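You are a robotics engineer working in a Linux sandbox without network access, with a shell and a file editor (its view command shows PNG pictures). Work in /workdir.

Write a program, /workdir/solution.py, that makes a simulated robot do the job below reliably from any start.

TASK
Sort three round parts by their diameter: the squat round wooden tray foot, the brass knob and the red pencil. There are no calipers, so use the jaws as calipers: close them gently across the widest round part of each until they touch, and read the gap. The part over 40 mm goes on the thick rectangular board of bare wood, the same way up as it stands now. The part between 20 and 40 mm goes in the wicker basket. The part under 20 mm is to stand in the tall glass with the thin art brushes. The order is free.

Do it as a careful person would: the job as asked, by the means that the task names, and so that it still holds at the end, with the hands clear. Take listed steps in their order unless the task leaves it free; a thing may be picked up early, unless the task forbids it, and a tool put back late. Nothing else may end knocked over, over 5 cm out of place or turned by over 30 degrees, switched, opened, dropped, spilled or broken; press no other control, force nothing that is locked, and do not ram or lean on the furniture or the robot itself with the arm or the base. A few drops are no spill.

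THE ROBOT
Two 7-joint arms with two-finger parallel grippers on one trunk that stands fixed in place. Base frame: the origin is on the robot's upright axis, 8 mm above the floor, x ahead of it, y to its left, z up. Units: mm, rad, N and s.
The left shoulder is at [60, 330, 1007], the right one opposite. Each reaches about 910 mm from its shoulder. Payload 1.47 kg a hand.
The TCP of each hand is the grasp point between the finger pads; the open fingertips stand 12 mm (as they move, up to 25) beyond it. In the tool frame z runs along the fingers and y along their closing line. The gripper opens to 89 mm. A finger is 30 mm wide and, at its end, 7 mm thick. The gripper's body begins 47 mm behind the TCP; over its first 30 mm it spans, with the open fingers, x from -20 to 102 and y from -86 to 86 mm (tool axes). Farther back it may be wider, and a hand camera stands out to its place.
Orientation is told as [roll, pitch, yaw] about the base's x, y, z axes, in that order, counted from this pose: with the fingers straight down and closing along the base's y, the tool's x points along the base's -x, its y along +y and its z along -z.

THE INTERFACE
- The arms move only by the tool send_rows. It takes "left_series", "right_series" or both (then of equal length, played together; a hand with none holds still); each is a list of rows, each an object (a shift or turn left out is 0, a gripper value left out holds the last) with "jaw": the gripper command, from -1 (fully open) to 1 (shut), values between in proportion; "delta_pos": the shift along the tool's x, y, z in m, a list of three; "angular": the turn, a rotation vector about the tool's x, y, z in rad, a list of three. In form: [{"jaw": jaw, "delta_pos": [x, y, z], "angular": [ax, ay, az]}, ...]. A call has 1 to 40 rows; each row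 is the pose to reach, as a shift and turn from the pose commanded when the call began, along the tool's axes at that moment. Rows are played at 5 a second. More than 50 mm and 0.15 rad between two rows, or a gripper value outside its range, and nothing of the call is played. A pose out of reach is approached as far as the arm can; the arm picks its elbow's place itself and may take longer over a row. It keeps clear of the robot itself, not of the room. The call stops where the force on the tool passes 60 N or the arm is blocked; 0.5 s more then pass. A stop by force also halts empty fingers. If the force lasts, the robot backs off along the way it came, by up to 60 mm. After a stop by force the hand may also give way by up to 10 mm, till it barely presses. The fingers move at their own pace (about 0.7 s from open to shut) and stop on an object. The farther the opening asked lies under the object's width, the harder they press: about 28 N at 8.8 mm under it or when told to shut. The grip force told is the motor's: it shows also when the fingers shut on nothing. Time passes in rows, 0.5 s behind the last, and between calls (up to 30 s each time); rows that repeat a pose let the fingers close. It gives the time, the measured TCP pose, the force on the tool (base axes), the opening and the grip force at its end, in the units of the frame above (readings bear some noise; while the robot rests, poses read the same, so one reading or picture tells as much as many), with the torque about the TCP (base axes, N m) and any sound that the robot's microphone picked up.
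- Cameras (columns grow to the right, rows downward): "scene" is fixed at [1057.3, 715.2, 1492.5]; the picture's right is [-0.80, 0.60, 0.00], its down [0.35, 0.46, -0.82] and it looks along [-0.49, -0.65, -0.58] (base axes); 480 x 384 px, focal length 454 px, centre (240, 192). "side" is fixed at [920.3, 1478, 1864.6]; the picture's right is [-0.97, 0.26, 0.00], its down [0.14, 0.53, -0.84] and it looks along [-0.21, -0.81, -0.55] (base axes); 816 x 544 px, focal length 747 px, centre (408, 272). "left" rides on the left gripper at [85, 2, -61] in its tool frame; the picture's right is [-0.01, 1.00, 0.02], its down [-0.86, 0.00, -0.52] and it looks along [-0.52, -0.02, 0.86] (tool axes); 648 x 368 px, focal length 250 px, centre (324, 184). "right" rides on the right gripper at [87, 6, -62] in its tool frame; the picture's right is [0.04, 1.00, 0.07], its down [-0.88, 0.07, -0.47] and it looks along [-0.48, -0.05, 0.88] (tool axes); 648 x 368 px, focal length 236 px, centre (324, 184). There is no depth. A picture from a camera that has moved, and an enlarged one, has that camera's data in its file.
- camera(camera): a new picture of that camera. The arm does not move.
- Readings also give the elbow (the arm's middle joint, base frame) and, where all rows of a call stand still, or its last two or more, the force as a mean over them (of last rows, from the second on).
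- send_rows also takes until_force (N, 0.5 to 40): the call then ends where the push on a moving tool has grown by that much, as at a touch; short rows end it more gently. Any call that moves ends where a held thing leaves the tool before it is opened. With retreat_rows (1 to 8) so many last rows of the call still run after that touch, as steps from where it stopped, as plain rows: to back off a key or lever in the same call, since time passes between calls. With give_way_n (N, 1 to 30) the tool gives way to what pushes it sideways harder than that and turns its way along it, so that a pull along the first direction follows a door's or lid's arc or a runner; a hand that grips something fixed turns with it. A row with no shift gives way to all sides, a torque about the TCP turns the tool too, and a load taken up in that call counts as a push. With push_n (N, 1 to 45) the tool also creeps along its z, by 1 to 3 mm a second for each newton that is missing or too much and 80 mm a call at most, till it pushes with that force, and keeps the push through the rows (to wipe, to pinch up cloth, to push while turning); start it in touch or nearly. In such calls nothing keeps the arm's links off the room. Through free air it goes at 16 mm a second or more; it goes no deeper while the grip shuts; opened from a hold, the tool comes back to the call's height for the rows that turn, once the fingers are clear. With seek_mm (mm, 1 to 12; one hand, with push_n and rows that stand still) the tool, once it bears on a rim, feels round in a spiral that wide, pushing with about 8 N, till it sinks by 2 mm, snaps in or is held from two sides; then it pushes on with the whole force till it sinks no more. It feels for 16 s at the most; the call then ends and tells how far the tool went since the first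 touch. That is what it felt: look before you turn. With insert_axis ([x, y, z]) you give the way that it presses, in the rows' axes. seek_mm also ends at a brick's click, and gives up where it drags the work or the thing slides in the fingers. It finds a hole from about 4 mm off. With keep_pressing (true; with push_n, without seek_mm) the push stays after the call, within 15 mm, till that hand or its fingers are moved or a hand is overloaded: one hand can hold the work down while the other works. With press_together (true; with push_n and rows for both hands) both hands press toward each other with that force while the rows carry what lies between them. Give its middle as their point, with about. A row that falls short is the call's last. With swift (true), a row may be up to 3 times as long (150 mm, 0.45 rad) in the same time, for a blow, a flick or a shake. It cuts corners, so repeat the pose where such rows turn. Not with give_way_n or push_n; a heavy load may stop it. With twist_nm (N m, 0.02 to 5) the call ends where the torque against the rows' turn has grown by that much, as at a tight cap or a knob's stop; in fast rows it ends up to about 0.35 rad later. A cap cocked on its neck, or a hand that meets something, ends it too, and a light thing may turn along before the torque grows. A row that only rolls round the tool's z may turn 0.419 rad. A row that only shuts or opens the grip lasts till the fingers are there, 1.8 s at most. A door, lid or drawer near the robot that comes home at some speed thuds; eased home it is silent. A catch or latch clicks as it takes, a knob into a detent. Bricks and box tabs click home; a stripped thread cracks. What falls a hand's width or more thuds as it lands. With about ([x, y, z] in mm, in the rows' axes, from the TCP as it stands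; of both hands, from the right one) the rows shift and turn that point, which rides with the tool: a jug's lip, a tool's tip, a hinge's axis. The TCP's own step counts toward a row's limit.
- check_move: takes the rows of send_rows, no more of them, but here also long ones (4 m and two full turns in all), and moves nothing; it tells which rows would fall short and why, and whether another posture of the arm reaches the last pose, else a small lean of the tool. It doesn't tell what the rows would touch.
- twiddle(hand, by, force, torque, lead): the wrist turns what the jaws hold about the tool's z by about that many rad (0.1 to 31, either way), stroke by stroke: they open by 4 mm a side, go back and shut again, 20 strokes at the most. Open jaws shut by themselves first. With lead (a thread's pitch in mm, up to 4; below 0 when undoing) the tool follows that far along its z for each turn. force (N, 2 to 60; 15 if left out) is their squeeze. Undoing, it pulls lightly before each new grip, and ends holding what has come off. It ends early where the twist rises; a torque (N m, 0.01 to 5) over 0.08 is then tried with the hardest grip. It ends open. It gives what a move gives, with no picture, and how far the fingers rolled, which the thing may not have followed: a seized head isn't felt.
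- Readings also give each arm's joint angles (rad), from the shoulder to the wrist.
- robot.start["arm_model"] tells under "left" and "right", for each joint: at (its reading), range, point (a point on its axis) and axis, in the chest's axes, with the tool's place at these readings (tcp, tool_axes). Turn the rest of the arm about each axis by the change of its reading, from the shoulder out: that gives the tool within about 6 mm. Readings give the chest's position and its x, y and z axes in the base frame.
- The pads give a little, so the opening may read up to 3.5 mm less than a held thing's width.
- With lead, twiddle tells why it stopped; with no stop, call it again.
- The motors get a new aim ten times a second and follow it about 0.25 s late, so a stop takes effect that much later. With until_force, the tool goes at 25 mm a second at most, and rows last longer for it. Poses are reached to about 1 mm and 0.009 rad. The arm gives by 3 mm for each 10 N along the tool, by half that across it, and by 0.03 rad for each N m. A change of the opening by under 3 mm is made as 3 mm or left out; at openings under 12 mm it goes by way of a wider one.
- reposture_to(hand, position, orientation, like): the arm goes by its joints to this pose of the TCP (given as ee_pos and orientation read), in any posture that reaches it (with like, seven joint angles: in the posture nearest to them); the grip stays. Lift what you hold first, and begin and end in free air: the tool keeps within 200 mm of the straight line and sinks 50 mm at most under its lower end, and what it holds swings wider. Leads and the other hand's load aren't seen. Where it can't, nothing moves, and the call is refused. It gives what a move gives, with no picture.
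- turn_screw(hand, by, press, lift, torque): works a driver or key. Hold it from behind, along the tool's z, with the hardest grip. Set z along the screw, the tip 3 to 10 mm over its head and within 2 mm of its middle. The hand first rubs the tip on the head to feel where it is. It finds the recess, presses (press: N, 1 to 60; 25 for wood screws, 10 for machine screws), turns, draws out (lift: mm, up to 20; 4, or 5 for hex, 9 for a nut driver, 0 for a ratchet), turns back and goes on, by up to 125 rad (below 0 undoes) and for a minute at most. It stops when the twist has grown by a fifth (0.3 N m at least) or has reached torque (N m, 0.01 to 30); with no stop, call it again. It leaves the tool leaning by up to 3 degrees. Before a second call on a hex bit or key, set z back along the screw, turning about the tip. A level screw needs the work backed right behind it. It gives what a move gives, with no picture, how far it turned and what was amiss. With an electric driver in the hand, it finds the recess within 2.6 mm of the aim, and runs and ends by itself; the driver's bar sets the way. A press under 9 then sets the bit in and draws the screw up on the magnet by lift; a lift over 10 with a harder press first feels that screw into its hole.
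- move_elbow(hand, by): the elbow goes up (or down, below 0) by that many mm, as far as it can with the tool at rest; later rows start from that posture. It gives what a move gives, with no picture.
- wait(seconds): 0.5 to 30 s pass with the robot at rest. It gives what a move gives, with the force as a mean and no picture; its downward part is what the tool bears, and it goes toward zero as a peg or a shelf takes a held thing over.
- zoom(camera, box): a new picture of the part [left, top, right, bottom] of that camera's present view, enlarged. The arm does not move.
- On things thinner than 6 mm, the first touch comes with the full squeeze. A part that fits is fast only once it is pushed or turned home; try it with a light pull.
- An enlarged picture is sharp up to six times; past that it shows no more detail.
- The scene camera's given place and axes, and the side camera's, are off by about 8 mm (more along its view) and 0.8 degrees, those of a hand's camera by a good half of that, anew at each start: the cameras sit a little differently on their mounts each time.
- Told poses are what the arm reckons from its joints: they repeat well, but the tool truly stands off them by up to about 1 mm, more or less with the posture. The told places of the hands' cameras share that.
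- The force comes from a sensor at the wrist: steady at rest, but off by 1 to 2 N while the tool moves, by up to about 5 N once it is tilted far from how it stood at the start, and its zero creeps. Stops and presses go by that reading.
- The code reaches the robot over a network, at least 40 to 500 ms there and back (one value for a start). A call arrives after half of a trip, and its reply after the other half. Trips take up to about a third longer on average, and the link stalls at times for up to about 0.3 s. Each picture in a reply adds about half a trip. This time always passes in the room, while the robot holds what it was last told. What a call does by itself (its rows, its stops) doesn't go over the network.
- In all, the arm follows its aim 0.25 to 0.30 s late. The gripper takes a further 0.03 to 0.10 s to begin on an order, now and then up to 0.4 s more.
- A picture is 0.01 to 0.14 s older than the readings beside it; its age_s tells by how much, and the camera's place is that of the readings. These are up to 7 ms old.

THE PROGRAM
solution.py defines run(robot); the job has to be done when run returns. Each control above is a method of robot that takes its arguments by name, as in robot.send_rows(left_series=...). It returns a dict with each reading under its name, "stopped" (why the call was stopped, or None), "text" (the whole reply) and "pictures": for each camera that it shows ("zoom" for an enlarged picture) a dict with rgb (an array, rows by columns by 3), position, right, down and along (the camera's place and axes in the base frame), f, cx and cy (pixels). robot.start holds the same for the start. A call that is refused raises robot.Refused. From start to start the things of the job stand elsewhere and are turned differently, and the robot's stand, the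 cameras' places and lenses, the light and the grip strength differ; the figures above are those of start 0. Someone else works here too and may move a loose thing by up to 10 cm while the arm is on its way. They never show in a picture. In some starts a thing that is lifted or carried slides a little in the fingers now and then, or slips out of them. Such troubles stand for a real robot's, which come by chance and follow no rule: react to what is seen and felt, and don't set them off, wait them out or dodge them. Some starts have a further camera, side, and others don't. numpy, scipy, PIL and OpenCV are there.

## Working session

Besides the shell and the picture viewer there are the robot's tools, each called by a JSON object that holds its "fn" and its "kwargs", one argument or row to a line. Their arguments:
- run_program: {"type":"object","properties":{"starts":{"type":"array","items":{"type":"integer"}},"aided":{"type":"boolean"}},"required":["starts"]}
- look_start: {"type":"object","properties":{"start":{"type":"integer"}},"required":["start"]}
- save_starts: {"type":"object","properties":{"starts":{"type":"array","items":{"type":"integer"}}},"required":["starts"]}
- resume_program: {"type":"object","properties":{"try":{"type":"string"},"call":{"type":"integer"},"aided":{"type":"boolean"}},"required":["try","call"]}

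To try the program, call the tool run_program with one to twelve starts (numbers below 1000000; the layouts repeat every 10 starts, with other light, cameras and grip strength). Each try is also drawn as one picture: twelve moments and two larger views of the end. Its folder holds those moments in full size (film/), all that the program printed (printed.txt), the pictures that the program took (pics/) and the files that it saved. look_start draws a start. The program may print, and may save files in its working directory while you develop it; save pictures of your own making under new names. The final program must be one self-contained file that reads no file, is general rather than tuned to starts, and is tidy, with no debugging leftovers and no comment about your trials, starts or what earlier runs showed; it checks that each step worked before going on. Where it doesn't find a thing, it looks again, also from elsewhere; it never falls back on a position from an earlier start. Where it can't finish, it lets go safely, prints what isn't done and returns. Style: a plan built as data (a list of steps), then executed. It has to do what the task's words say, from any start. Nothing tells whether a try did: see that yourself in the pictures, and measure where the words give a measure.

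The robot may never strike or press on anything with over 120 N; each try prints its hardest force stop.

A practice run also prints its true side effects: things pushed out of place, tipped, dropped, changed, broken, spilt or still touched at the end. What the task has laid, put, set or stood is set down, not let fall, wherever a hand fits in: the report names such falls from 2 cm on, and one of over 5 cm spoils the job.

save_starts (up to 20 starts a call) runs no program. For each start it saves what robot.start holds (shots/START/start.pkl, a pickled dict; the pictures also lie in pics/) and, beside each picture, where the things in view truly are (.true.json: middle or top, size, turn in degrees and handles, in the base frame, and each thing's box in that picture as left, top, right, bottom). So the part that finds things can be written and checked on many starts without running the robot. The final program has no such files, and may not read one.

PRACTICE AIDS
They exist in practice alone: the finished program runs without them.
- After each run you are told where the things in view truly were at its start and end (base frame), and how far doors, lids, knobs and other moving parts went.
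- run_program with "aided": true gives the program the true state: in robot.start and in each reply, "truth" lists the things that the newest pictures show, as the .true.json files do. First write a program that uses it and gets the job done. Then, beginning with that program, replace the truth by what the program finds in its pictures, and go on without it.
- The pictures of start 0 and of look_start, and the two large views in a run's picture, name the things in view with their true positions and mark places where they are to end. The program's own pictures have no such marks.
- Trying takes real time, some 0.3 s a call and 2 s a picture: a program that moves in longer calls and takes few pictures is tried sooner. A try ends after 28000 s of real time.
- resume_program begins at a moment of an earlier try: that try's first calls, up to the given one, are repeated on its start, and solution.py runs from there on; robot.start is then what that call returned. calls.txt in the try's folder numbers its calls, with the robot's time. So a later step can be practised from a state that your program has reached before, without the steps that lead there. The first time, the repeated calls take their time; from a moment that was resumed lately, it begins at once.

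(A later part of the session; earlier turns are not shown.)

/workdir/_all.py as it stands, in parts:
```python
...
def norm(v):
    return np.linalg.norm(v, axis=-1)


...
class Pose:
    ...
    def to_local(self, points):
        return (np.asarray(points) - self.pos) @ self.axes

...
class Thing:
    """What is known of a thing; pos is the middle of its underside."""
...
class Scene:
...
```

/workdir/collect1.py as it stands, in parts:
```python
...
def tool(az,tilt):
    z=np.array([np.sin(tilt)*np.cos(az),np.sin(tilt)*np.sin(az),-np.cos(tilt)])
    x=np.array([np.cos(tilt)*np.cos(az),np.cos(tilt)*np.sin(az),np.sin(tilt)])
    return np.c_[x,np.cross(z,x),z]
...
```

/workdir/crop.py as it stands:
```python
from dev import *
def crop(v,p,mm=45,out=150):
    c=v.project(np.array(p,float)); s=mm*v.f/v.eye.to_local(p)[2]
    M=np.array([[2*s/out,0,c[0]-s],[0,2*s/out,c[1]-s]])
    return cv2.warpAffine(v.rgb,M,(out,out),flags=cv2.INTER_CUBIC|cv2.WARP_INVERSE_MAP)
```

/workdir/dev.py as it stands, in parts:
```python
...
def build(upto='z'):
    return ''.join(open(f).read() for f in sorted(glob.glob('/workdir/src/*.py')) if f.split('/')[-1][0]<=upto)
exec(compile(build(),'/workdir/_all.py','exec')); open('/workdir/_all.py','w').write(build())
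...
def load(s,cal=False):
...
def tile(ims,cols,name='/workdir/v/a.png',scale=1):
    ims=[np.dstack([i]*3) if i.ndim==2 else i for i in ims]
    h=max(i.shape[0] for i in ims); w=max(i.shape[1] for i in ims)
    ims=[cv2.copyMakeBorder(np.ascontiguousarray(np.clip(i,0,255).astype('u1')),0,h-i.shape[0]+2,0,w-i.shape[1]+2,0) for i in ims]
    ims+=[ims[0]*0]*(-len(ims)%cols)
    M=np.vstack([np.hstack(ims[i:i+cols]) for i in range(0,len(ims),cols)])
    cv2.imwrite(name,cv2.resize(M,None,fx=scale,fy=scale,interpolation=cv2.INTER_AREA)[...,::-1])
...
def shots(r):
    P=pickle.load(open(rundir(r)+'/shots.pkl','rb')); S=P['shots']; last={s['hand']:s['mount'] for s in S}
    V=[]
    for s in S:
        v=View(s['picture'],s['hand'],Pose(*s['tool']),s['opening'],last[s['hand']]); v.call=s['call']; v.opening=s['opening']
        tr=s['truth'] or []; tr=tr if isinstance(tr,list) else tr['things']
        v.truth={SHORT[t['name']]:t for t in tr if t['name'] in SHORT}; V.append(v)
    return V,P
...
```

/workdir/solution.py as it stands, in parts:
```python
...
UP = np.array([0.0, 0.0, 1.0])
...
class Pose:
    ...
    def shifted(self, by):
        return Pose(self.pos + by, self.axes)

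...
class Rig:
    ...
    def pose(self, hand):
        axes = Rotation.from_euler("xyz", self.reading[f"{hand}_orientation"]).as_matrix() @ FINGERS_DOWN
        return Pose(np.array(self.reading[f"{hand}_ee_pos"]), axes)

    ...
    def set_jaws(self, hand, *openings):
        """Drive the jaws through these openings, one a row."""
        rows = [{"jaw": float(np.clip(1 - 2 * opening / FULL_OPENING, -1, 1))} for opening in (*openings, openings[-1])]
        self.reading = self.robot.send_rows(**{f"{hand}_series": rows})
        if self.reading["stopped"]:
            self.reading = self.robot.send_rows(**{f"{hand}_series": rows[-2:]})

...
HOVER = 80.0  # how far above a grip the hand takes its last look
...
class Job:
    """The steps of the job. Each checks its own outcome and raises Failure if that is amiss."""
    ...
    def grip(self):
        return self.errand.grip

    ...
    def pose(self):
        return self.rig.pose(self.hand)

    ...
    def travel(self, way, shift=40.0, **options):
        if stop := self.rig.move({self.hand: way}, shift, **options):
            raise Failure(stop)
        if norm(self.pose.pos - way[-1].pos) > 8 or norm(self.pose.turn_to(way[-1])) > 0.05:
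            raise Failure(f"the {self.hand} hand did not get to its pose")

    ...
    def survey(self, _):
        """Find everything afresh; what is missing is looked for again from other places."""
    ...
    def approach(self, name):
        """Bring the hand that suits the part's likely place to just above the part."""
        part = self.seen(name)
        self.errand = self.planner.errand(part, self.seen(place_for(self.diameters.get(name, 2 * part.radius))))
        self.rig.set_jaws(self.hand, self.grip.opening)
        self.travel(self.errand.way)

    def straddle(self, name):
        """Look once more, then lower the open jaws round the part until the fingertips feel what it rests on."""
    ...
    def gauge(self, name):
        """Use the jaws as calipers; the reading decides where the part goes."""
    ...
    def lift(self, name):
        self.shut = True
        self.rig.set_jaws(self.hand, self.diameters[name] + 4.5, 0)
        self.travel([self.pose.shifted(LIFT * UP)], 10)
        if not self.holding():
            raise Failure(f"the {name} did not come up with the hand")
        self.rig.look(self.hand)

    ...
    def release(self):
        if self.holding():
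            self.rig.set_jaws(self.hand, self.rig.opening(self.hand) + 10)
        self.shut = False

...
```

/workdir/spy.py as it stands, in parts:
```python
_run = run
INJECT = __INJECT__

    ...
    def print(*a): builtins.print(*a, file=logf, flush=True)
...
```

View /workdir/v/a.png

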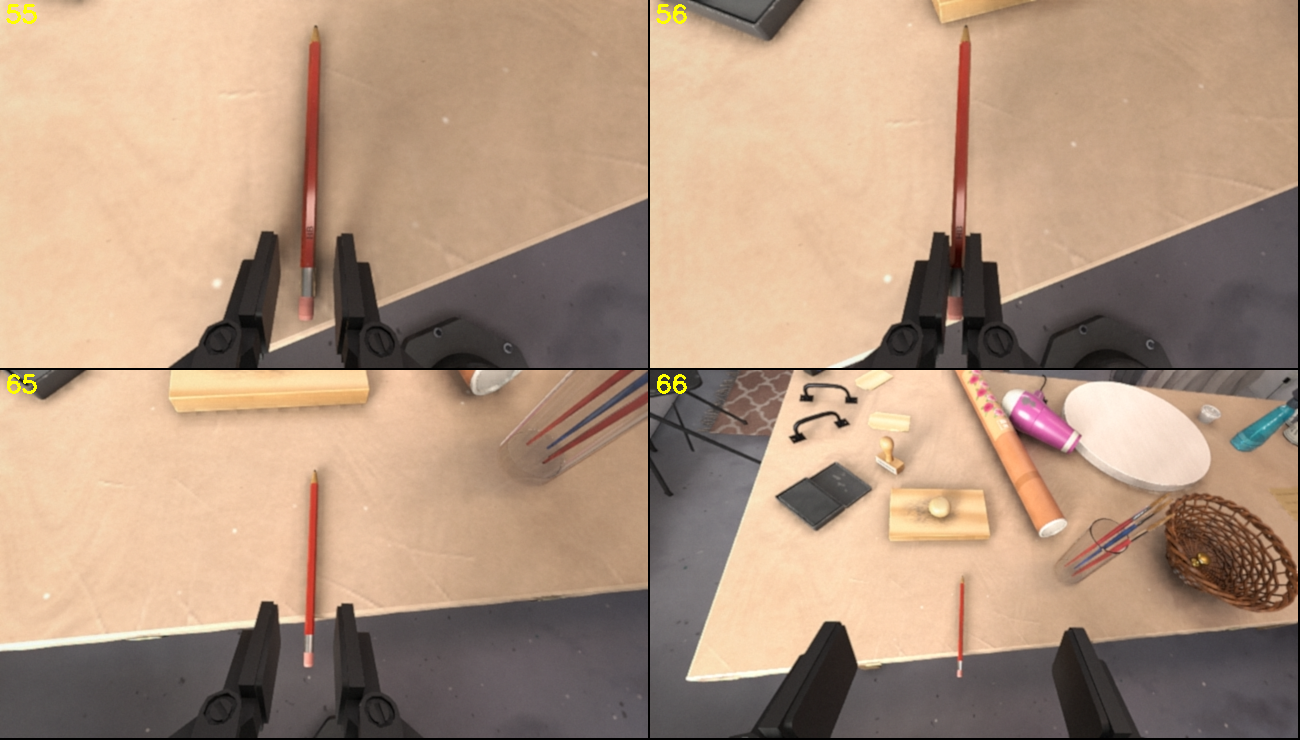

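```bash
cd /workdir && ls runs | tr '\n' ' '; echo; for d in runs/*; do f=$d/log.txt; [ -f $f ] || f=$d/printed.txt; awk -v d=$d '/^STEP/{s=$0} /left the tool/ && !/INJ/ && !/^Trouble/{print d, s, substr($0,1,90)}' $f; done | sed 's/  */ /g'; cat runs/009_start34/printed.txt; ls runs/009_start34
```

```text
002_start0 003_start0 003_start4 004_start1 004_start10 004_start11 004_start12 004_start13 004_start2 004_start3 004_start5 004_start6 004_start7 004_start8 004_start9 005_start14 005_start15 005_start16 005_start17 005_start18 005_start19 005_start20 005_start22 005_start25 005_start28 006_start0 007_start1 007_start10 007_start11 007_start12 007_start2 007_start3 007_start4 007_start5 007_start6 007_start7 007_start8 007_start9 008_start13 008_start14 008_start15 008_start16 008_start17 008_start18 009_start30 009_start31 009_start32 009_start33 009_start34 009_start35 009_start36 009_start37 009_start38 009_start39 
runs/007_start10 95 send l 6 t163 [550.6 315.8 865.2] F [ 0. -0.5 -0.9] w 0.0 g 20.5 q [ 1.4 1.7 -1.6
runs/007_start4 36 send l 15 t77 [682.9 148.9 881. ] F [ 0.4 -0.8 0.8] w 0.0 g 22.6 q [ 0.4 0.5 -0.1
runs/007_start4 69 send r 24 t147 [ 695. -363.6 972.5] F [-0.2 0.1 -0.4] w 0.0 g 22.3 q [ 0.2 0.4 
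runs/007_start5 30 send l 2 t60 [523.6 42.7 819.7] F [ 0.1 -0.3 -0.3] w 45.6 g 3.3 q [ 0.7 0.3 -0.1 
runs/007_start5 37 send l 15 t68 [725.1 72.6 877.3] F [ 0. -0.2 0.2] w 0.0 g 18.6 q [ 0.5 0.7 -0.2
runs/007_start5 94 send r 6 t168 [539.6 268.5 870.3] F [-0.1 -0.3 0.1] w 0.0 g 20.7 q [ 0.9 0.8 0. 
runs/007_start7 30 send l 2 t60 [613.7 127.1 810.4] F [0.3 0.3 0.2] w 45.6 g 18.0 q [ 0.6 0.5 -0.3 1
runs/008_start14 STEP gauge knob 134 send r 3 t284 [666.4 92.2 827.2] F [-0.3 -0.5 0.2] w 31.3 g 1.6 q [ 0.6 0.8 -0.
runs/008_start15 STEP gauge knob 157 send r 3 t298 [700. -62.2 816.1] F [-0.5 0.4 0.6] w 29.3 g 2.2 q [ 0.6 1. -0.
runs/008_start17 STEP gauge knob 76 send r 3 t157 [524. 196.8 810.1] F [-0.9 0. 0.2] w 31.6 g 9.1 q [ 0.9 0.8 -0.1
runs/008_start17 STEP gauge knob 115 send r 3 t235 [535. 137.5 809.5] F [-0.5 -0.1 0.4] w 31.6 g 9.4 q [ 0.8 0.7 -0.
runs/008_start18 STEP gauge knob 115 send r 3 t260 [568.2 181.7 812.5] F [ 0.2 -0.1 -0.8] w 29.6 g 3.1 q [ 0.7 0.9 0.
runs/008_start18 STEP gauge knob 154 send r 3 t349 [692.6 -59. 810.5] F [ 0.2 -0.1 -0.6] w 29.6 g 2.3 q [ 0.4 1. 0.
runs/009_start30 STEP gauge knob 82 send r 3 t171 [560.9 125.2 812.4] F [-1.3 0.5 -0.1] w 28.8 g 3.7 q [ 0.9 0.7 -0.2
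runs/009_start30 STEP gauge knob 83 send r 2 t172 [560.9 125.2 812.5] F [-1.4 0.5 0. ] w 28.8 g 10.2 q [ 0.9 0.7 -0.
runs/009_start34 STEP lift pencil 131 send l 5 t262 [491.9 345.6 859.3] F [ 0.5 -0.7 0.8] w 0.0 g 20.5 q [ 1.5 -0.4 -1.
runs/009_start34 STEP carry pencil 214 send l 29 t415 [510.4 186.2 936.2] F [ 0.8 -1. 1. ] w 0.0 g 20.8 q [ 1.2 -0.4 -0
runs/009_start35 STEP lift pencil 128 send r 5 t269 [537.6 269.9 851.5] F [-0.3 0. 0.1] w 0.0 g 23.1 q [ 1. 0.8 -0.
'gauge': the jaws met nothing
'lift': stopped in row 5 (left hand): the held thing left the tool
'carry': stopped in row 10 (left hand): the held thing left the tool
'straddle': nothing was felt under the pencil
'straddle': nothing was felt under the pencil
'straddle': nothing was felt under the pencil
'straddle': nothing was felt under the pencil
Not done: sorting the pencil.
calls.txt
film
film.png
log.txt
pics
printed.txt
shots.pkl
solution.py
```

```bash
cd /workdir && cat > t10.py <<'EOF'
from dev import *
for r in sys.argv[1:]:
    V,P=shots(r)
    for i,(v,s) in enumerate(zip(V,P['shots'])):
        if s['step'] and s['step'][1]=='pencil' and s['step'][0] in('straddle','lift','carry') and 'pencil' in v.truth:
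            t=v.truth['pencil']; c=v.tool.to_local(t['centre'])
            if norm(c)<100: print(r,i,s['step'][0],v.hand,c,'w',v.opening,'tilt %.0f'%np.degrees(np.arcsin(v.tool.axes[2,0])),{k:x for k,x in t.items() if k not in('name','centre','box')})
EOF
python t10.py s30 s34 s35 s32 s33| cut -c1-300; cat runs/009_start35/calls.txt | sed -n 125,130p | cut -c1-300;  python - <<'EOF'
import pickle
P=pickle.load(open('/workdir/runs/009_start35/shots.pkl','rb'))
print(dict(P['texts'])[128])
P=pickle.load(open('/workdir/runs/009_start34/shots.pkl','rb'))
print(dict(P['texts'])[214][:400])
print(P['grips'][-1])
EOF
```

```text
s30 35 straddle left [34.76  1.03 65.44] w 26.5 tilt 43 {'size': [164.0, 7.0, 7.0], 'yaw': 94.0, 'tilt': 0, 'foot_top_z': [782.0, 789.0]}
s30 36 lift left [33.84 -0.1  66.15] w 7.2 tilt 43 {'size': [164.0, 7.0, 7.0], 'yaw': 93.0, 'tilt': 0, 'foot_top_z': [817.0, 824.0]}
s30 39 carry left [33.48  0.46 65.22] w 7.2 tilt -47 {'size': [164.0, 7.0, 7.0], 'yaw': 107.0, 'tilt': 90, 'foot_top_z': [953.0, 1117.0]}
s34 33 straddle left [30.56  0.55 74.89] w 26.0 tilt 50 {'size': [173.0, 8.0, 8.0], 'yaw': -14.0, 'tilt': 0, 'foot_top_z': [796.0, 803.0]}
s34 55 straddle left [29.49  0.5  73.72] w 26.0 tilt 50 {'size': [173.0, 8.0, 8.0], 'yaw': -15.0, 'tilt': 0, 'foot_top_z': [796.0, 803.0]}
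s34 56 lift left [29.18  0.65 74.29] w 7.6 tilt 50 {'size': [173.0, 8.0, 8.0], 'yaw': -15.0, 'tilt': 0, 'foot_top_z': [830.0, 838.0]}
s35 35 straddle right [30.53  1.02 73.68] w 25.6 tilt 50 {'size': [171.0, 8.0, 8.0], 'yaw': 26.0, 'tilt': 1, 'foot_top_z': [789.0, 797.0]}
s35 45 straddle right [30.28  0.08 73.7 ] w 25.9 tilt 50 {'size': [171.0, 8.0, 8.0], 'yaw': 26.0, 'tilt': 0, 'foot_top_z': [789.0, 797.0]}
s35 46 lift right [30.27  1.03 73.6 ] w 7.7 tilt 50 {'size': [171.0, 8.0, 8.0], 'yaw': 26.0, 'tilt': 1, 'foot_top_z': [824.0, 832.0]}
s35 49 carry right [29.99  0.79 73.98] w 7.7 tilt -40 {'size': [171.0, 8.0, 8.0], 'yaw': -29.0, 'tilt': 90, 'foot_top_z': [969.0, 1140.0]}
s32 35 straddle left [34.03 -1.77 77.84] w 26.0 tilt 50 {'size': [184.0, 8.0, 8.0], 'yaw': -1.0, 'tilt': 0, 'foot_top_z': [791.0, 800.0]}
s32 36 lift left [34.73 -0.94 77.34] w 8.0 tilt 50 {'size': [184.0, 8.0, 8.0], 'yaw': -1.0, 'tilt': 0, 'foot_top_z': [826.0, 835.0]}
s32 39 carry left [34.46 -0.26 77.25] w 8.0 tilt -40 {'size': [184.0, 8.0, 8.0], 'yaw': -169.0, 'tilt': 90, 'foot_top_z': [982.0, 1166.0]}
s33 35 straddle left [28.41  0.46 71.39] w 25.7 tilt 50 {'size': [174.0, 8.0, 8.0], 'yaw': 109.0, 'tilt': 0, 'foot_top_z': [784.0, 792.0]}
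s33 36 lift left [28.55  0.12 71.56] w 7.6 tilt 50 {'size': [174.0, 8.0, 8.0], 'yaw': 109.0, 'tilt': 0, 'foot_top_z': [819.0, 827.0]}
s33 39 carry left [29.03  0.57 71.52] w 7.6 tilt -40 {'size': [174.0, 8.0, 8.0], 'yaw': -35.0, 'tilt': 90, 'foot_top_z': [965.0, 1138.0]}
125 264.1 s send_rows
126 265.6 s send_rows
127 267.3 s send_rows
128 269.2 s send_rows
129 274.2 s send_rows
130 280.0 s send_rows
time: 269.2
left_ee_pos: [440.9, 520.5, 1199.5]
left_orientation: [0.0, 0.522, 3.14]
left_ft_force: [-0.1, -0.3, -0.5]
left_torque: [0.01, -0.05, 0.04]
left_width: 88.8
left_gripper_force: 0.1
left_joint angles: [0.358, -0.658, -0.623, 2.007, -0.257, 1.176, -0.22]
left_elbow: [-66.1, 409.9, 1264.9]
right_ee_pos: [537.6, 269.9, 851.5]
right_orientation: [0.003, 0.876, -2.678]
right_ft_force: [-0.3, 0.0, 0.1]
right_torque: [0.07, -0.02, 0.01]
right_width: 0.0
right_gripper_force: 23.1
right_joint angles: [1.021, 0.827, -0.154, 1.429, -1.244, 0.284, 1.62]
right_elbow: [197.9, -119.9, 1167.1]
right joints allow a turn about the tool's z of: [2.967, -4.712]
chest position: [0.1, 0.1, 1007.0]
chest axes: [[1.0, 0.0, 0.0], [0.0, 1.0, 0.0], [0.0, 0.0, 1.0]]
stopped in row 5 (right hand): the held thing left the tool; the commanded pose is now the measured one
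time: 414.8
left_ee_pos: [510.4, 186.2, 936.2]
left_orientation: [0.679, 0.269, -2.536]
left_ft_force: [0.8, -1.0, 1.0]
left_torque: [0.18, 0.15, -0.02]
left_width: 0.0
left_gripper_force: 20.8
left_joint angles: [1.19, -0.353, -0.901, 2.683, 0.33, 0.005, 0.403]
left_elbow: [72.1, 411.0, 1293.2]
right_ee_pos: [440.0, -519.7, 1200.9]
right_orientation: [-0.003, 0.52, 3.141]
right_ft_force: [0.3, 0.
(57, array([[ 8.66265315e+01, -2.51481633e-14,  1.40863935e+02],
       [-2.46251702e+01, -1.05901400e-14,  8.27931959e+00]]), np.float64(0.8726646259971648), {'name': 'pencil', 'pos': array([566.6475888 , 325.79027467, 796.        ]), 'radius': 4, 'height': 8, 'length': np.float64(173.07692307692307), 'yaw': np.float64(-0.2592905565474104), 'score': np.float32(0.4505074)})
```

```bash
cd /workdir && cat > exp1.py <<'EOF'

def run(robot):
    job = Job(robot)
    job.survey(None); n = "pencil"
    job.approach(n); out = []
    for k in range(9):
        try:
            job.straddle(n); job.diameters.pop(n, 0); job.gauge(n); low = job.pose
            job.lift(n)
            job.travel([low.shifted(2 * UP)], 8); job.release(); out.append("ok")
        except Failure as e:
            out.append(str(e)[:60])
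            if "no longer" in str(e): break
        job.travel([job.grip.pose.shifted(HOVER * UP)], 15); job.rig.set_jaws(job.hand, 26)
    print(out)
EOF
cat > mk.py <<'EOF'
import glob,sys
s=''.join(open(f).read() for f in sorted(glob.glob('/workdir/src/*.py')))
for a in sys.argv[1:]:
    if a.endswith('.py'): s+=open(a).read()
if 'final' not in sys.argv:
    s+=open('/workdir/spy.py').read().replace('__INJECT__',repr(sys.argv[1:]))
else:
    s=''.join(l for l in s.splitlines(True) if not l.strip().startswith('dbg(')).rstrip()+'\n'
open('/workdir/solution.py','w').write(s); compile(s,'s','exec'); print(s.count('\n'),'lines')
EOF
python mk.py exp1.py
```

```text
1472 lines
```

{"fn": "run_program", "kwargs": {
  "starts": [34,35,10,33],
  "aided": true
}}

```text
start 34: the program ran to its end; ended at 294 s after 177 calls; force stops 0; side effects: none; picture: runs/010_start34/film.png
truly, at the start (base frame, mm): wooden tray foot middle [543.0, 33.0, 809.0], turned 151.0 degrees; sample board middle [768.0, 221.0, 805.0], turned -84.0 degrees; spare drawer knob middle [570.0, 199.0, 809.0], turned 160.0 degrees; wicker basket middle [695.0, -365.0, 842.0], turned -48.0 degrees; pencil middle [566.0, 325.0, 800.0], turned -14.0 degrees; tall glass middle [652.0, -47.0, 871.0], turned -180.0 degrees; art brush middle [632.0, -54.0, 923.0], turned -161.0 degrees; art brush middle [638.0, -64.0, 923.0], turned -130.0 degrees; art brush middle [655.0, -69.0, 923.0], turned -83.0 degrees; art brush middle [666.0, -62.0, 921.0], turned -86.0 degrees
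truly, at the end (base frame, mm): wooden tray foot middle [543.0, 33.0, 809.0], turned 151.0 degrees; sample board middle [768.0, 221.0, 805.0], turned -84.0 degrees; spare drawer knob middle [570.0, 199.0, 809.0], turned 160.0 degrees; wicker basket middle [695.0, -365.0, 842.0], turned -48.0 degrees; pencil middle [565.0, 323.0, 800.0], turned -14.0 degrees; tall glass middle [652.0, -47.0, 871.0], turned -180.0 degrees; ink pad middle [796.0, 454.0, 804.0], turned -126.0 degrees; art brush middle [632.0, -54.0, 923.0], turned -161.0 degrees; art brush middle [638.0, -64.0, 923.0], turned -130.0 degrees; art brush middle [666.0, -62.0, 921.0], turned -86.0 degrees; tube cap middle [739.0, -18.0, 827.0], turned 109.0 degrees; art brush middle [655.0, -69.0, 923.0], turned -83.0 degrees
['ok', 'ok', 'ok', 'ok', 'ok', 'ok', 'ok', 'ok', 'ok']

start 35: the program ran to its end; ended at 316 s after 174 calls; force stops 0; side effects: none; picture: runs/010_start35/film.png
truly, at the start (base frame, mm): wooden tray foot middle [526.0, 41.0, 802.0], turned 6.0 degrees; sample board middle [774.0, 79.0, 798.0], turned -91.0 degrees; spare drawer knob middle [531.0, 141.0, 802.0], turned -166.0 degrees; wicker basket middle [660.0, -320.0, 833.0], turned -91.0 degrees; pencil middle [606.0, 303.0, 793.0], turned 26.0 degrees; tall glass middle [555.0, -105.0, 864.0], turned 174.0 degrees; art brush middle [534.0, -109.0, 915.0], turned -168.0 degrees; art brush middle [539.0, -120.0, 915.0], turned -136.0 degrees; art brush middle [556.0, -127.0, 915.0], turned -88.0 degrees; art brush middle [567.0, -121.0, 913.0], turned -91.0 degrees
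truly, at the end (base frame, mm): wooden tray foot middle [526.0, 41.0, 802.0], turned 6.0 degrees; sample board middle [774.0, 79.0, 798.0], turned -91.0 degrees; spare drawer knob middle [531.0, 141.0, 802.0], turned -166.0 degrees; wicker basket middle [660.0, -320.0, 833.0], turned -91.0 degrees; pencil middle [605.0, 305.0, 793.0], turned 24.0 degrees; tall glass middle [555.0, -105.0, 864.0], turned 174.0 degrees; art brush middle [534.0, -109.0, 915.0], turned -168.0 degrees; ink pad middle [914.0, 359.0, 798.0], turned -95.0 degrees; art brush middle [539.0, -120.0, 915.0], turned -136.0 degrees; art brush middle [567.0, -121.0, 913.0], turned -91.0 degrees; art brush middle [556.0, -127.0, 915.0], turned -88.0 degrees; rubber stamp middle [920.0, 142.0, 827.0], turned -55.0 degrees
['ok', 'ok', 'ok', 'stopped in row 5 (right hand): the held thing left the tool;', 'ok', 'ok', 'ok', 'ok', 'ok']

start 10: the program ran to its end; ended at 290 s after 171 calls; force stops 0; side effects: none; picture: runs/010_start10/film.png
truly, at the start (base frame, mm): wooden tray foot middle [629.0, 223.0, 795.0], turned -133.0 degrees; sample board middle [802.0, 234.0, 791.0], turned -86.0 degrees; spare drawer knob middle [560.0, 122.0, 796.0], turned -33.0 degrees; wicker basket middle [708.0, -203.0, 830.0], turned -176.0 degrees; pencil middle [547.0, 388.0, 786.0], turned 94.0 degrees; tall glass middle [669.0, 144.0, 853.0], turned -107.0 degrees; art brush middle [669.0, 124.0, 902.0], turned -89.0 degrees; art brush middle [680.0, 127.0, 902.0], turned -57.0 degrees; art brush middle [686.0, 152.0, 900.0], turned -13.0 degrees; art brush middle [690.0, 140.0, 902.0], turned -10.0 degrees
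truly, at the end (base frame, mm): wooden tray foot middle [629.0, 223.0, 795.0], turned -133.0 degrees; sample board middle [802.0, 234.0, 791.0], turned -86.0 degrees; spare drawer knob middle [560.0, 122.0, 796.0], turned -33.0 degrees; wicker basket middle [708.0, -203.0, 830.0], turned -176.0 degrees; pencil middle [542.0, 384.0, 786.0], turned 90.0 degrees; tall glass middle [669.0, 144.0, 853.0], turned -107.0 degrees; art brush middle [686.0, 152.0, 900.0], turned -13.0 degrees; art brush middle [690.0, 140.0, 902.0], turned -10.0 degrees; art brush middle [669.0, 124.0, 902.0], turned -89.0 degrees; art brush middle [680.0, 127.0, 902.0], turned -57.0 degrees; ink pad middle [830.0, 513.0, 790.0], turned -62.0 degrees; tube cap middle [766.0, -4.0, 813.0], turned 107.0 degrees; rubber stamp middle [952.0, 432.0, 820.0], turned -130.0 degrees
['ok', 'ok', 'ok', 'ok', 'ok', 'ok', 'ok', 'stopped in row 5 (left hand): the held thing left the tool; ', 'ok']

start 33: the program ran to its end; ended at 296 s after 176 calls; force stops 0; side effects: none; picture: runs/010_start33/film.png
truly, at the start (base frame, mm): wooden tray foot middle [558.0, 94.0, 797.0], turned 29.0 degrees; sample board middle [780.0, 102.0, 793.0], turned -89.0 degrees; spare drawer knob middle [642.0, 29.0, 798.0], turned -165.0 degrees; wicker basket middle [677.0, -346.0, 827.0], turned 87.0 degrees; pencil middle [539.0, 326.0, 788.0], turned 109.0 degrees; tall glass middle [659.0, 145.0, 860.0], turned -43.0 degrees; art brush middle [659.0, 165.0, 910.0], turned 51.0 degrees; art brush middle [672.0, 163.0, 912.0], turned 55.0 degrees; art brush middle [681.0, 148.0, 912.0], turned 8.0 degrees; art brush middle [678.0, 136.0, 912.0], turned -24.0 degrees
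truly, at the end (base frame, mm): wooden tray foot middle [558.0, 94.0, 797.0], turned 29.0 degrees; sample board middle [780.0, 102.0, 793.0], turned -89.0 degrees; spare drawer knob middle [642.0, 29.0, 798.0], turned -165.0 degrees; wicker basket middle [677.0, -346.0, 827.0], turned 87.0 degrees; pencil middle [540.0, 326.0, 788.0], turned 107.0 degrees; tall glass middle [659.0, 145.0, 860.0], turned -43.0 degrees; art brush middle [659.0, 165.0, 910.0], turned 51.0 degrees; art brush middle [672.0, 163.0, 912.0], turned 55.0 degrees; art brush middle [681.0, 148.0, 912.0], turned 8.0 degrees; art brush middle [678.0, 136.0, 912.0], turned -24.0 degrees; ink pad middle [816.0, 338.0, 792.0], turned -41.0 degrees
['ok', 'ok', 'ok', 'ok', 'ok', 'ok', 'ok', 'ok', 'ok']
```

```bash
cd /workdir && grep -A22 "STEP approach pencil" runs/009_start31/log.txt | grep "send\|STEP" | sed 's/  */ /g' | cut -c1-150 | head -40; python - <<'EOF'
import pickle,numpy as np
P=pickle.load(open('/workdir/runs/009_start31/shots.pkl','rb'))
m=P['start']['arm_model']
for h in m:
    print(h)
    for k,v in m[h].items(): print(' ',k,np.round(v,2).tolist())
EOF
grep -c check runs/009_*/log.txt;  for d in runs/009_*; do echo $d; grep -A8 "STEP lift pencil" $d/log.txt | grep "send" | sed -n '2p;3p' | sed 's/  */ /g' | cut -c1-150; grep -A3 "STEP set_down pencil" $d/log.txt | grep send | tail -1 | sed 's/  */ /g'; done
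```

```text
STEP approach pencil
 119 send l 2 t258 [ 438.3 520. 1198.6] F [ 0.7 -0.2 -0.4] w 25.9 g 0.1 q [ 0.3 -0.6 -0.6 2. -0.2 1.2 -0.2] 
 120 send l 22 t263 [700.1 225.5 905.1] F [ 0.4 -0.3 -0.2] w 25.9 g 0.0 q [ 2.3 -1. -2. 1.5 -0. 1. -1.5] 
STEP straddle pencil
 122 send l 18 t268 [699.4 221.8 832.9] F [ 0.6 -0.3 -0.3] w 25.9 g 0.0 q [ 2.4 -1.1 -2.1 1.5 -0. 0.9 -1.6] 
 123 send l 28 t272 [699.4 221.8 823.9] F [ 0.1 -0.4 0.5] w 25.9 g 0.1 q [ 2.4 -1.2 -2.1 1.5 -0.1 0.9 -1.6] stopped in row 19 (left hand): the force o
STEP gauge pencil
 125 send l 3 t274 [698.8 222.7 824. ] F [ 0.3 -0.5 -0.2] w 12.0 g 0.0 q [ 2.4 -1.2 -2.1 1.5 -0.1 0.9 -1.6] 
 126 send l 3 t276 [698.8 222.7 824. ] F [ 0.2 -0.5 -0.3] w 10.8 g 0.0 q [ 2.4 -1.2 -2.1 1.5 -0.1 0.9 -1.6] 
 127 send l 3 t277 [698.8 222.7 824. ] F [ 0.2 -0.5 -0.4] w 10.0 g 0.1 q [ 2.4 -1.2 -2.1 1.5 -0.1 0.9 -1.6] 
 128 send l 3 t279 [698.8 222.7 824. ] F [ 0.3 -0.4 -0.2] w 10.0 g 0.1 q [ 2.4 -1.2 -2.1 1.5 -0.1 0.9 -1.6] 
 129 send l 3 t280 [698.8 222.7 824. ] F [ 0.2 -0.5 -0.3] w 7.9 g 0.1 q [ 2.4 -1.2 -2.1 1.5 -0.1 0.9 -1.6] 
 130 send l 3 t282 [698.8 222.7 824. ] F [ 0.3 -0.5 -0.4] w 7.9 g 3.0 q [ 2.4 -1.2 -2.1 1.5 -0.1 0.9 -1.6] 
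STEP lift pencil
 131 send l 3 t284 [698.8 222.7 824. ] F [ 0.1 -0.5 -0.3] w 7.9 g 24.0 q [ 2.4 -1.2 -2.1 1.5 -0.1 0.9 -1.6] 
 132 send l 5 t286 [698.8 222.8 858.4] F [ 0.8 -0.4 -0.4] w 7.9 g 24.3 q [ 2.3 -1.1 -2.1 1.5 -0. 0.9 -1.6] 
STEP approach pencil
 170 send l 2 t350 [ 440.4 520.3 1198.6] F [ 0.6 0.2 -0.4] w 26.4 g 0.1 q [ 0.3 -0.6 -0.6 2. -0.2 1.2 -0.3] 
 171 send l 22 t356 [700.8 323.9 904.6] F [ 0.3 0.1 -0.4] w 26.4 g 0.2 q [ 2.3 -1.1 -2. 1.2 -0.1 1.3 -1.6] 
STEP straddle pencil
 173 send l 18 t360 [700.5 321.7 832.9] F [ 0.4 -0.2 -0.2] w 26.4 g 0.0 q [ 2.3 -1.2 -2.1 1.3 -0.2 1.2 -1.7] 
 174 send l 28 t365 [699.8 320.9 823.8] F [ 0.3 -0.5 0.5] w 26.4 g 0.0 q [ 2.3 -1.3 -2.1 1.3 -0.1 1.2 -1.7] stopped in row 19 (left hand): the force o
STEP gauge pencil
STEP lift pencil
 176 send l 3 t367 [699.9 321.1 823.8] F [ 0.5 -0.3 -0.2] w 7.9 g 23.7 q [ 2.3 -1.3 -2.1 1.3 -0.1 1.2 -1.7] 
 177 send l 5 t369 [700. 321.1 858.5] F [ 0.5 -0.2 -0.4] w 7.9 g 23.8 q [ 2.3 -1.2 -2.1 1.3 -0.1 1.2 -1.7] 
STEP carry pencil
STEP approach pencil
 215 send l 2 t434 [ 441.7 520.1 1198.7] F [ 0.2 -0.2 -0.3] w 26.4 g 0.0 q [ 0.3 -0.6 -0.6 2. -0.2 1.2 -0.3] 
 216 send l 15 t439 [602. 362.5 906.1] F [ 0.4 -0.2 -0.5] w 26.4 g 0.0 q [-0.9 0.2 1.1 2.4 1. -0.3 -1.1] 
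STEP straddle pencil
 218 send l 18 t444 [601.9 360.7 833.6] F [0.6 0.1 0. ] w 26.4 g 0.1 q [-0.9 0.6 1.1 2.4 0.8 -0.6 -1. ] 
 219 send l 28 t447 [602. 361.4 825.5] F [ 0.7 -0.4 0.2] w 26.4 g 0.0 q [-0.9 0.6 1.1 2.4 0.8 -0.6 -1. ] stopped in row 15 (left hand): the force on t
STEP gauge pencil
STEP lift pencil
 221 send l 3 t450 [602. 361.5 825.6] F [ 0.6 -0.1 0. ] w 7.9 g 24.1 q [-0.9 0.6 1. 2.4 0.8 -0.6 -1. ] 
 222 send l 5 t452 [602.1 361.6 860.5] F [ 0.6 -0.1 -0.4] w 7.9 g 23.8 q [-0.9 0.5 1.1 2.4 0.9 -0.5 -1. ] 
STEP carry pencil
 225 send l 31 t460 [ 602.2 -130.8 1156.9] F [ 0.6 -0.3 0.1] w 7.9 g 24.1 q [-0. 0.6 0.9 1.3 0.2 0.9 2.3] 
 226 send r 9 t462 [ 476.4 -460.2 1208.8] F [-2. 4.8 0.5] w 88.8 g 0.0 q [ 0.8 -1.1 -1. 2.2 0.1 0.8 -0.4] 
left
  at [0.79, -0.32, -0.04, 1.49, -0.01, 1.97, -2.4]
  range [[-3.05, 3.05], [-2.02, 2.06], [-3.05, 3.05], [-0.05, 3.16], [-3.05, 3.05], [-1.66, 3.11], [-3.05, 3.05]]
  point [[60.0, 330.0, 0.0], [60.0, 330.0, 0.0], [-5.9, 395.8, 277.8], [30.8, 362.1, 294.5], [242.0, 170.1, 499.0], [242.0, 170.1, 499.0], [298.1, 118.8, 402.0]]
  axis [[0.0, 0.0, -1.0], [0.71, 0.71, 0.0], [0.22, -0.22, -0.95], [0.68, 0.73, -0.01], [-0.68, 0.62, -0.39], [0.68, 0.74, 0.0], [-0.0, -0.0, 1.0]]
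runs/009_start30/log.txt:4
runs/009_start31/log.txt:24
runs/009_start32/log.txt:0
runs/009_start33/log.txt:2
runs/009_start34/log.txt:8
runs/009_start35/log.txt:0
runs/009_start36/log.txt:0
runs/009_start37/log.txt:1
runs/009_start38/log.txt:0
runs/009_start39/log.txt:0
runs/009_start30
 128 send l 5 t265 [550.2 318.3 845.4] F [ 1.3 -0.4 0.9] w 7.2 g 28.3 q [ 0.2 0.4 0.1 1.9 -0.8 1.2 2.4] 
 144 send l 2 t289 [657.6 163.9 962.1] F [ 0.6 1.4 -0.9] w 17.3 g 0.0 q [-0.4 0.5 0.5 1.6 0.7 1.1 1.3] 
runs/009_start31
 132 send l 5 t286 [698.8 222.8 858.4] F [ 0.8 -0.4 -0.4] w 7.9 g 24.3 q [ 2.3 -1.1 -2.1 1.5 -0. 0.9 -1.6] 
 176 send l 3 t367 [699.9 321.1 823.8] F [ 0.5 -0.3 -0.2] w 7.9 g 23.7 q [ 2.3 -1.3 -2.1 1.3 -0.1 1.2 -1.7] 
 232 send l 10 t477 [ 606.2 -132.1 993.2] F [ 0.8 -0.6 -0.3] w 7.9 g 23.8 q [-0.1 0.7 0.9 1.6 0.2 0.5 2.1] 
runs/009_start32
 129 send l 5 t254 [643.4 226.9 854. ] F [-1. 0.9 0. ] w 8.0 g 27.6 q [ 0. 0.4 0.1 2.1 -2.5 0.2 2.5] 
 134 send l 25 t262 [ 623.1 117.8 1155.6] F [-0.6 0.4 -0.4] w 8.0 g 28.2 q [-1.1 0.6 1.7 1.7 -0.2 0.9 2.6] 
 141 send l 10 t278 [621.8 118. 992.4] F [-0.7 0.3 -0.3] w 8.0 g 27.9 q [-1. 0.7 1.4 2. -0.3 0.5 2.5] 
runs/009_start33
 126 send l 5 t255 [514.9 395.1 847.1] F [ 0.5 1.3 -1.4] w 7.6 g 27.7 q [ 1.4 -1.1 -1.8 2.3 -0.3 0.7 -1.5] 
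 133 send l 32 t265 [ 630.5 125.2 1124.3] F [-0.1 -0.5 0. ] w 7.6 g 28.0 q [ 2.8 -0.5 -2. 1.4 -1.1 1.5 -1.5] 
 140 send l 3 t279 [628.5 125.3 975.4] F [ 0. -0.7 -0.1] w 7.6 g 28.0 q [ 2.8 -0.6 -2. 1.7 -1.3 1.3 -1.3] 
runs/009_start34
 131 send l 5 t262 [491.9 345.6 859.3] F [ 0.5 -0.7 0.8] w 0.0 g 20.5 q [ 1.5 -0.4 -1.8 2.9 -0.2 -0.6 -0.5] stopped in row 5 (left hand): the held thi
 132 send l 21 t266 [ 491.8 345.5 1119.7] F [ 0.5 -0.9 0.4] w 0.0 g 20.8 q [ 0.4 -0.8 -0.5 2.6 -0.2 0.4 -0.2] 
runs/009_start35
 128 send r 5 t269 [537.6 269.9 851.5] F [-0.3 0. 0.1] w 0.0 g 23.1 q [ 1. 0.8 -0.2 1.4 -1.2 0.3 1.6] stopped in row 5 (right hand): the held thing le
 129 send r 21 t274 [ 537. 269.5 1111.7] F [0. 0.2 0.1] w 0.0 g 23.4 q [ 0.9 0.5 0.1 1.3 -0.8 0.7 0.9] 
 167 send r 10 t359 [545.5 -75.7 978.5] F [ 0.1 -0.1 0.3] w 7.7 g 27.6 q [ 0.5 0.4 0.3 1.7 -0.8 1.4 -1.1] 
runs/009_start36
 125 send l 5 t253 [687.5 340.5 850.1] F [ 0. -0.5 -0.4] w 7.6 g 28.1 q [ 0.5 0.5 -0.7 2.1 -0.6 -0.2 0.9] 
 130 send l 24 t260 [ 565.2 75.6 1135. ] F [-0.3 -0.1 -0.3] w 7.6 g 27.6 q [-0.9 0.2 1.2 1.7 0.6 1.2 1.7] 
 137 send l 4 t275 [565.9 76.5 980.3] F [-0.3 0.1 -0.1] w 7.6 g 28.5 q [-0.8 0.4 1.1 2. 0.6 0.8 1.5] 
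runs/009_start37
 128 send l 5 t276 [658.8 294. 844.5] F [-3. -1.4 -0.3] w 7.6 g 27.9 q [ 0.3 0.7 -0.1 1.6 -0.7 1.1 2.1] 
 132 send l 7 t280 [637.5 357.8 845.4] F [-2.4 -1.2 -0.6] w 7.6 g 27.9 q [ 0.2 0.4 -0.2 2.1 -1.2 0.5 1.9] 
 221 send r 4 t473 [661.9 -38.5 972.4] F [-2.6 1.4 -2.7] w 7.6 g 28.6 q [0.1 0.6 0.1 1.5 0.9 1.1 1.4] 
runs/009_start38
 129 send r 5 t260 [533.4 269.9 846. ] F [-0.2 0.5 -0.2] w 8.3 g 27.9 q [ 0.9 1.1 0.4 0.9 -1.3 1.2 1.8] 
 133 send r 25 t267 [ 593.5 -67.3 1147.4] F [ 0.2 -0.3 0.6] w 8.3 g 27.5 q [-0.5 0.6 1.1 1.3 0.1 1.4 1.9] 
 140 send r 11 t284 [593.4 -68.2 982.8] F [-0.1 0. 0.3] w 8.3 g 27.9 q [-0.6 0.6 1.1 1.7 0.1 1. 1.7] 
runs/009_start39
 124 send l 5 t252 [609.5 266.4 849.7] F [-0.4 -0.4 -0.6] w 8.1 g 28.5 q [-0.1 0.3 0.1 2.1 -2.3 0. 2.3] 
 128 send l 26 t259 [ 686.6 -60.8 1146.2] F [-0.4 -0.8 -0.6] w 8.1 g 28.2 q [-0.1 0.7 1. 1.1 -0.1 0.9 2.4] 
 135 send l 10 t275 [684.8 -61.1 984.6] F [-0.7 -0.7 -0.7] w 8.1 g 27.7 q [-0.2 0.8 1. 1.5 -0.1 0.5 2.3] Traceback (most recent call last):
  File "<stdin>", line 6, in <module>
    return _wrapfunc(a, 'round', decimals=decimals, out=out)
    return _wrapit(obj, method, *args, **kwds)
    result = getattr(arr, method)(*args, **kwds)
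numpy._core._exceptions._UFuncOutputCastingError: Cannot cast ufunc 'multiply' output from dtype('float64') to dtype('bool') with casting rule 'same_kind'
```

```bash
cd /workdir && cat > t11.py <<'EOF'
from dev import *
ims=[];w=[]
for r in sys.argv[1:]:
    V,P=shots(r)
    I=[i for i,s in enumerate(P['shots']) if s['step']==('carry','pencil')]
    if len(I)<3: continue
    ims.append(V[I[-1]].rgb[:,200:450]); w.append(cv2.resize(V[I[-2]].rgb,(648,368))[:,200:450])
tile(ims[:5]+w[:5]+ims[5:]+[ims[0]*0]+w[5:],5,scale=1)
EOF
python t11.py 009_start30 2>/dev/null; sed -i "s|^def rundir(r): .*|def rundir(r): return '/workdir/runs/'+r if '_' in r else sorted(glob.glob('/workdir/runs/*_start%s'%r[1:]))[-1]|" dev.py; python t11.py $(cd runs; ls -d 009_*)
```

```text
(no output)
```

View /workdir/v/a.png

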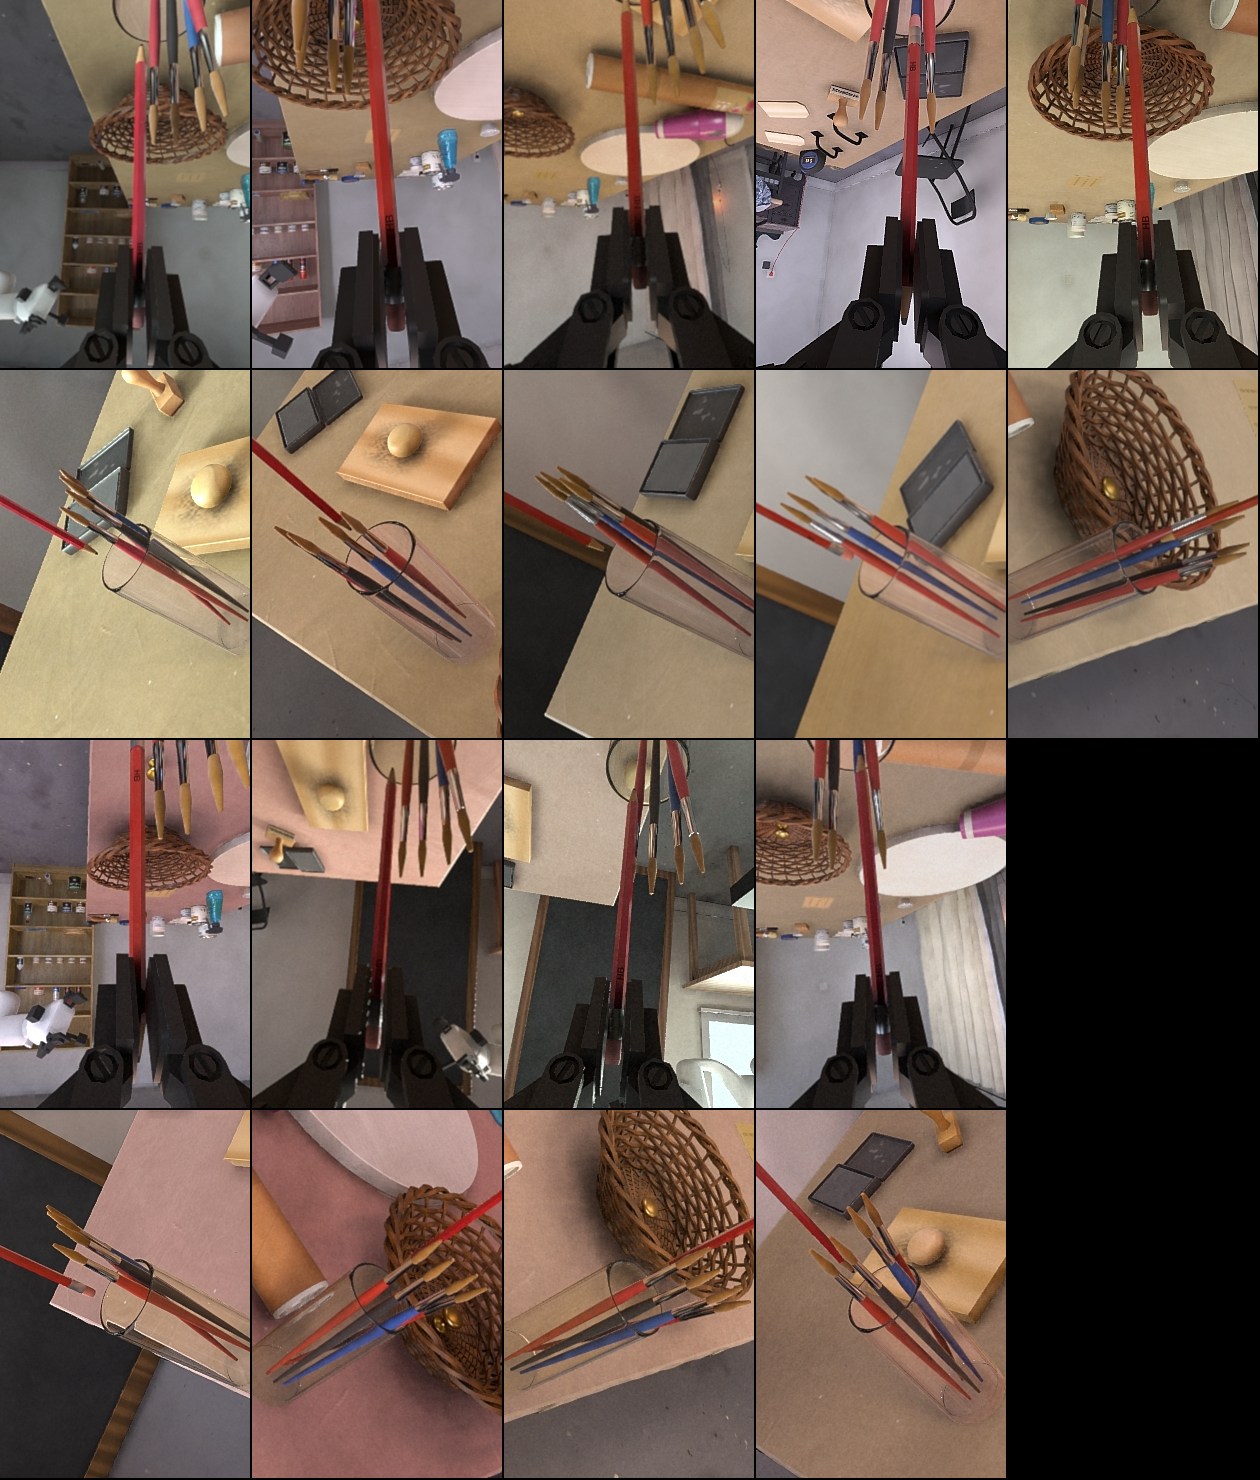

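```bash
cd /workdir && cat > t12.py <<'EOF'
from crop import *
def surveys(r):
    V,P=shots(r); out=[]
    for n,z,th in P['scenes']:
        i=n
        while P['shots'][i-1]['step']==P['shots'][n-1]['step'] and P['shots'][i-1]['step'] and n-i<16: i-=1
        vs=V[i:i+8]; tr={}
        for v in V[:n]: tr.update(v.truth)
        out.append((vs,Scene(z,{k:Thing(**t) for k,t in th.items()}),tr))
    return out
if __name__=='__main__':
    ims=[]
    for r in sys.argv[1:]:
        vs,sc,tr=surveys(r)[-1]
        ims+=[crop(v,sc.things['glass'].top-25*UP,75,170) for v in vs]
    tile(ims,8)
EOF
python t12.py 009_start30 009_start31 009_start33 009_start36 009_start37 009_start38
```

```text
(no output)
```

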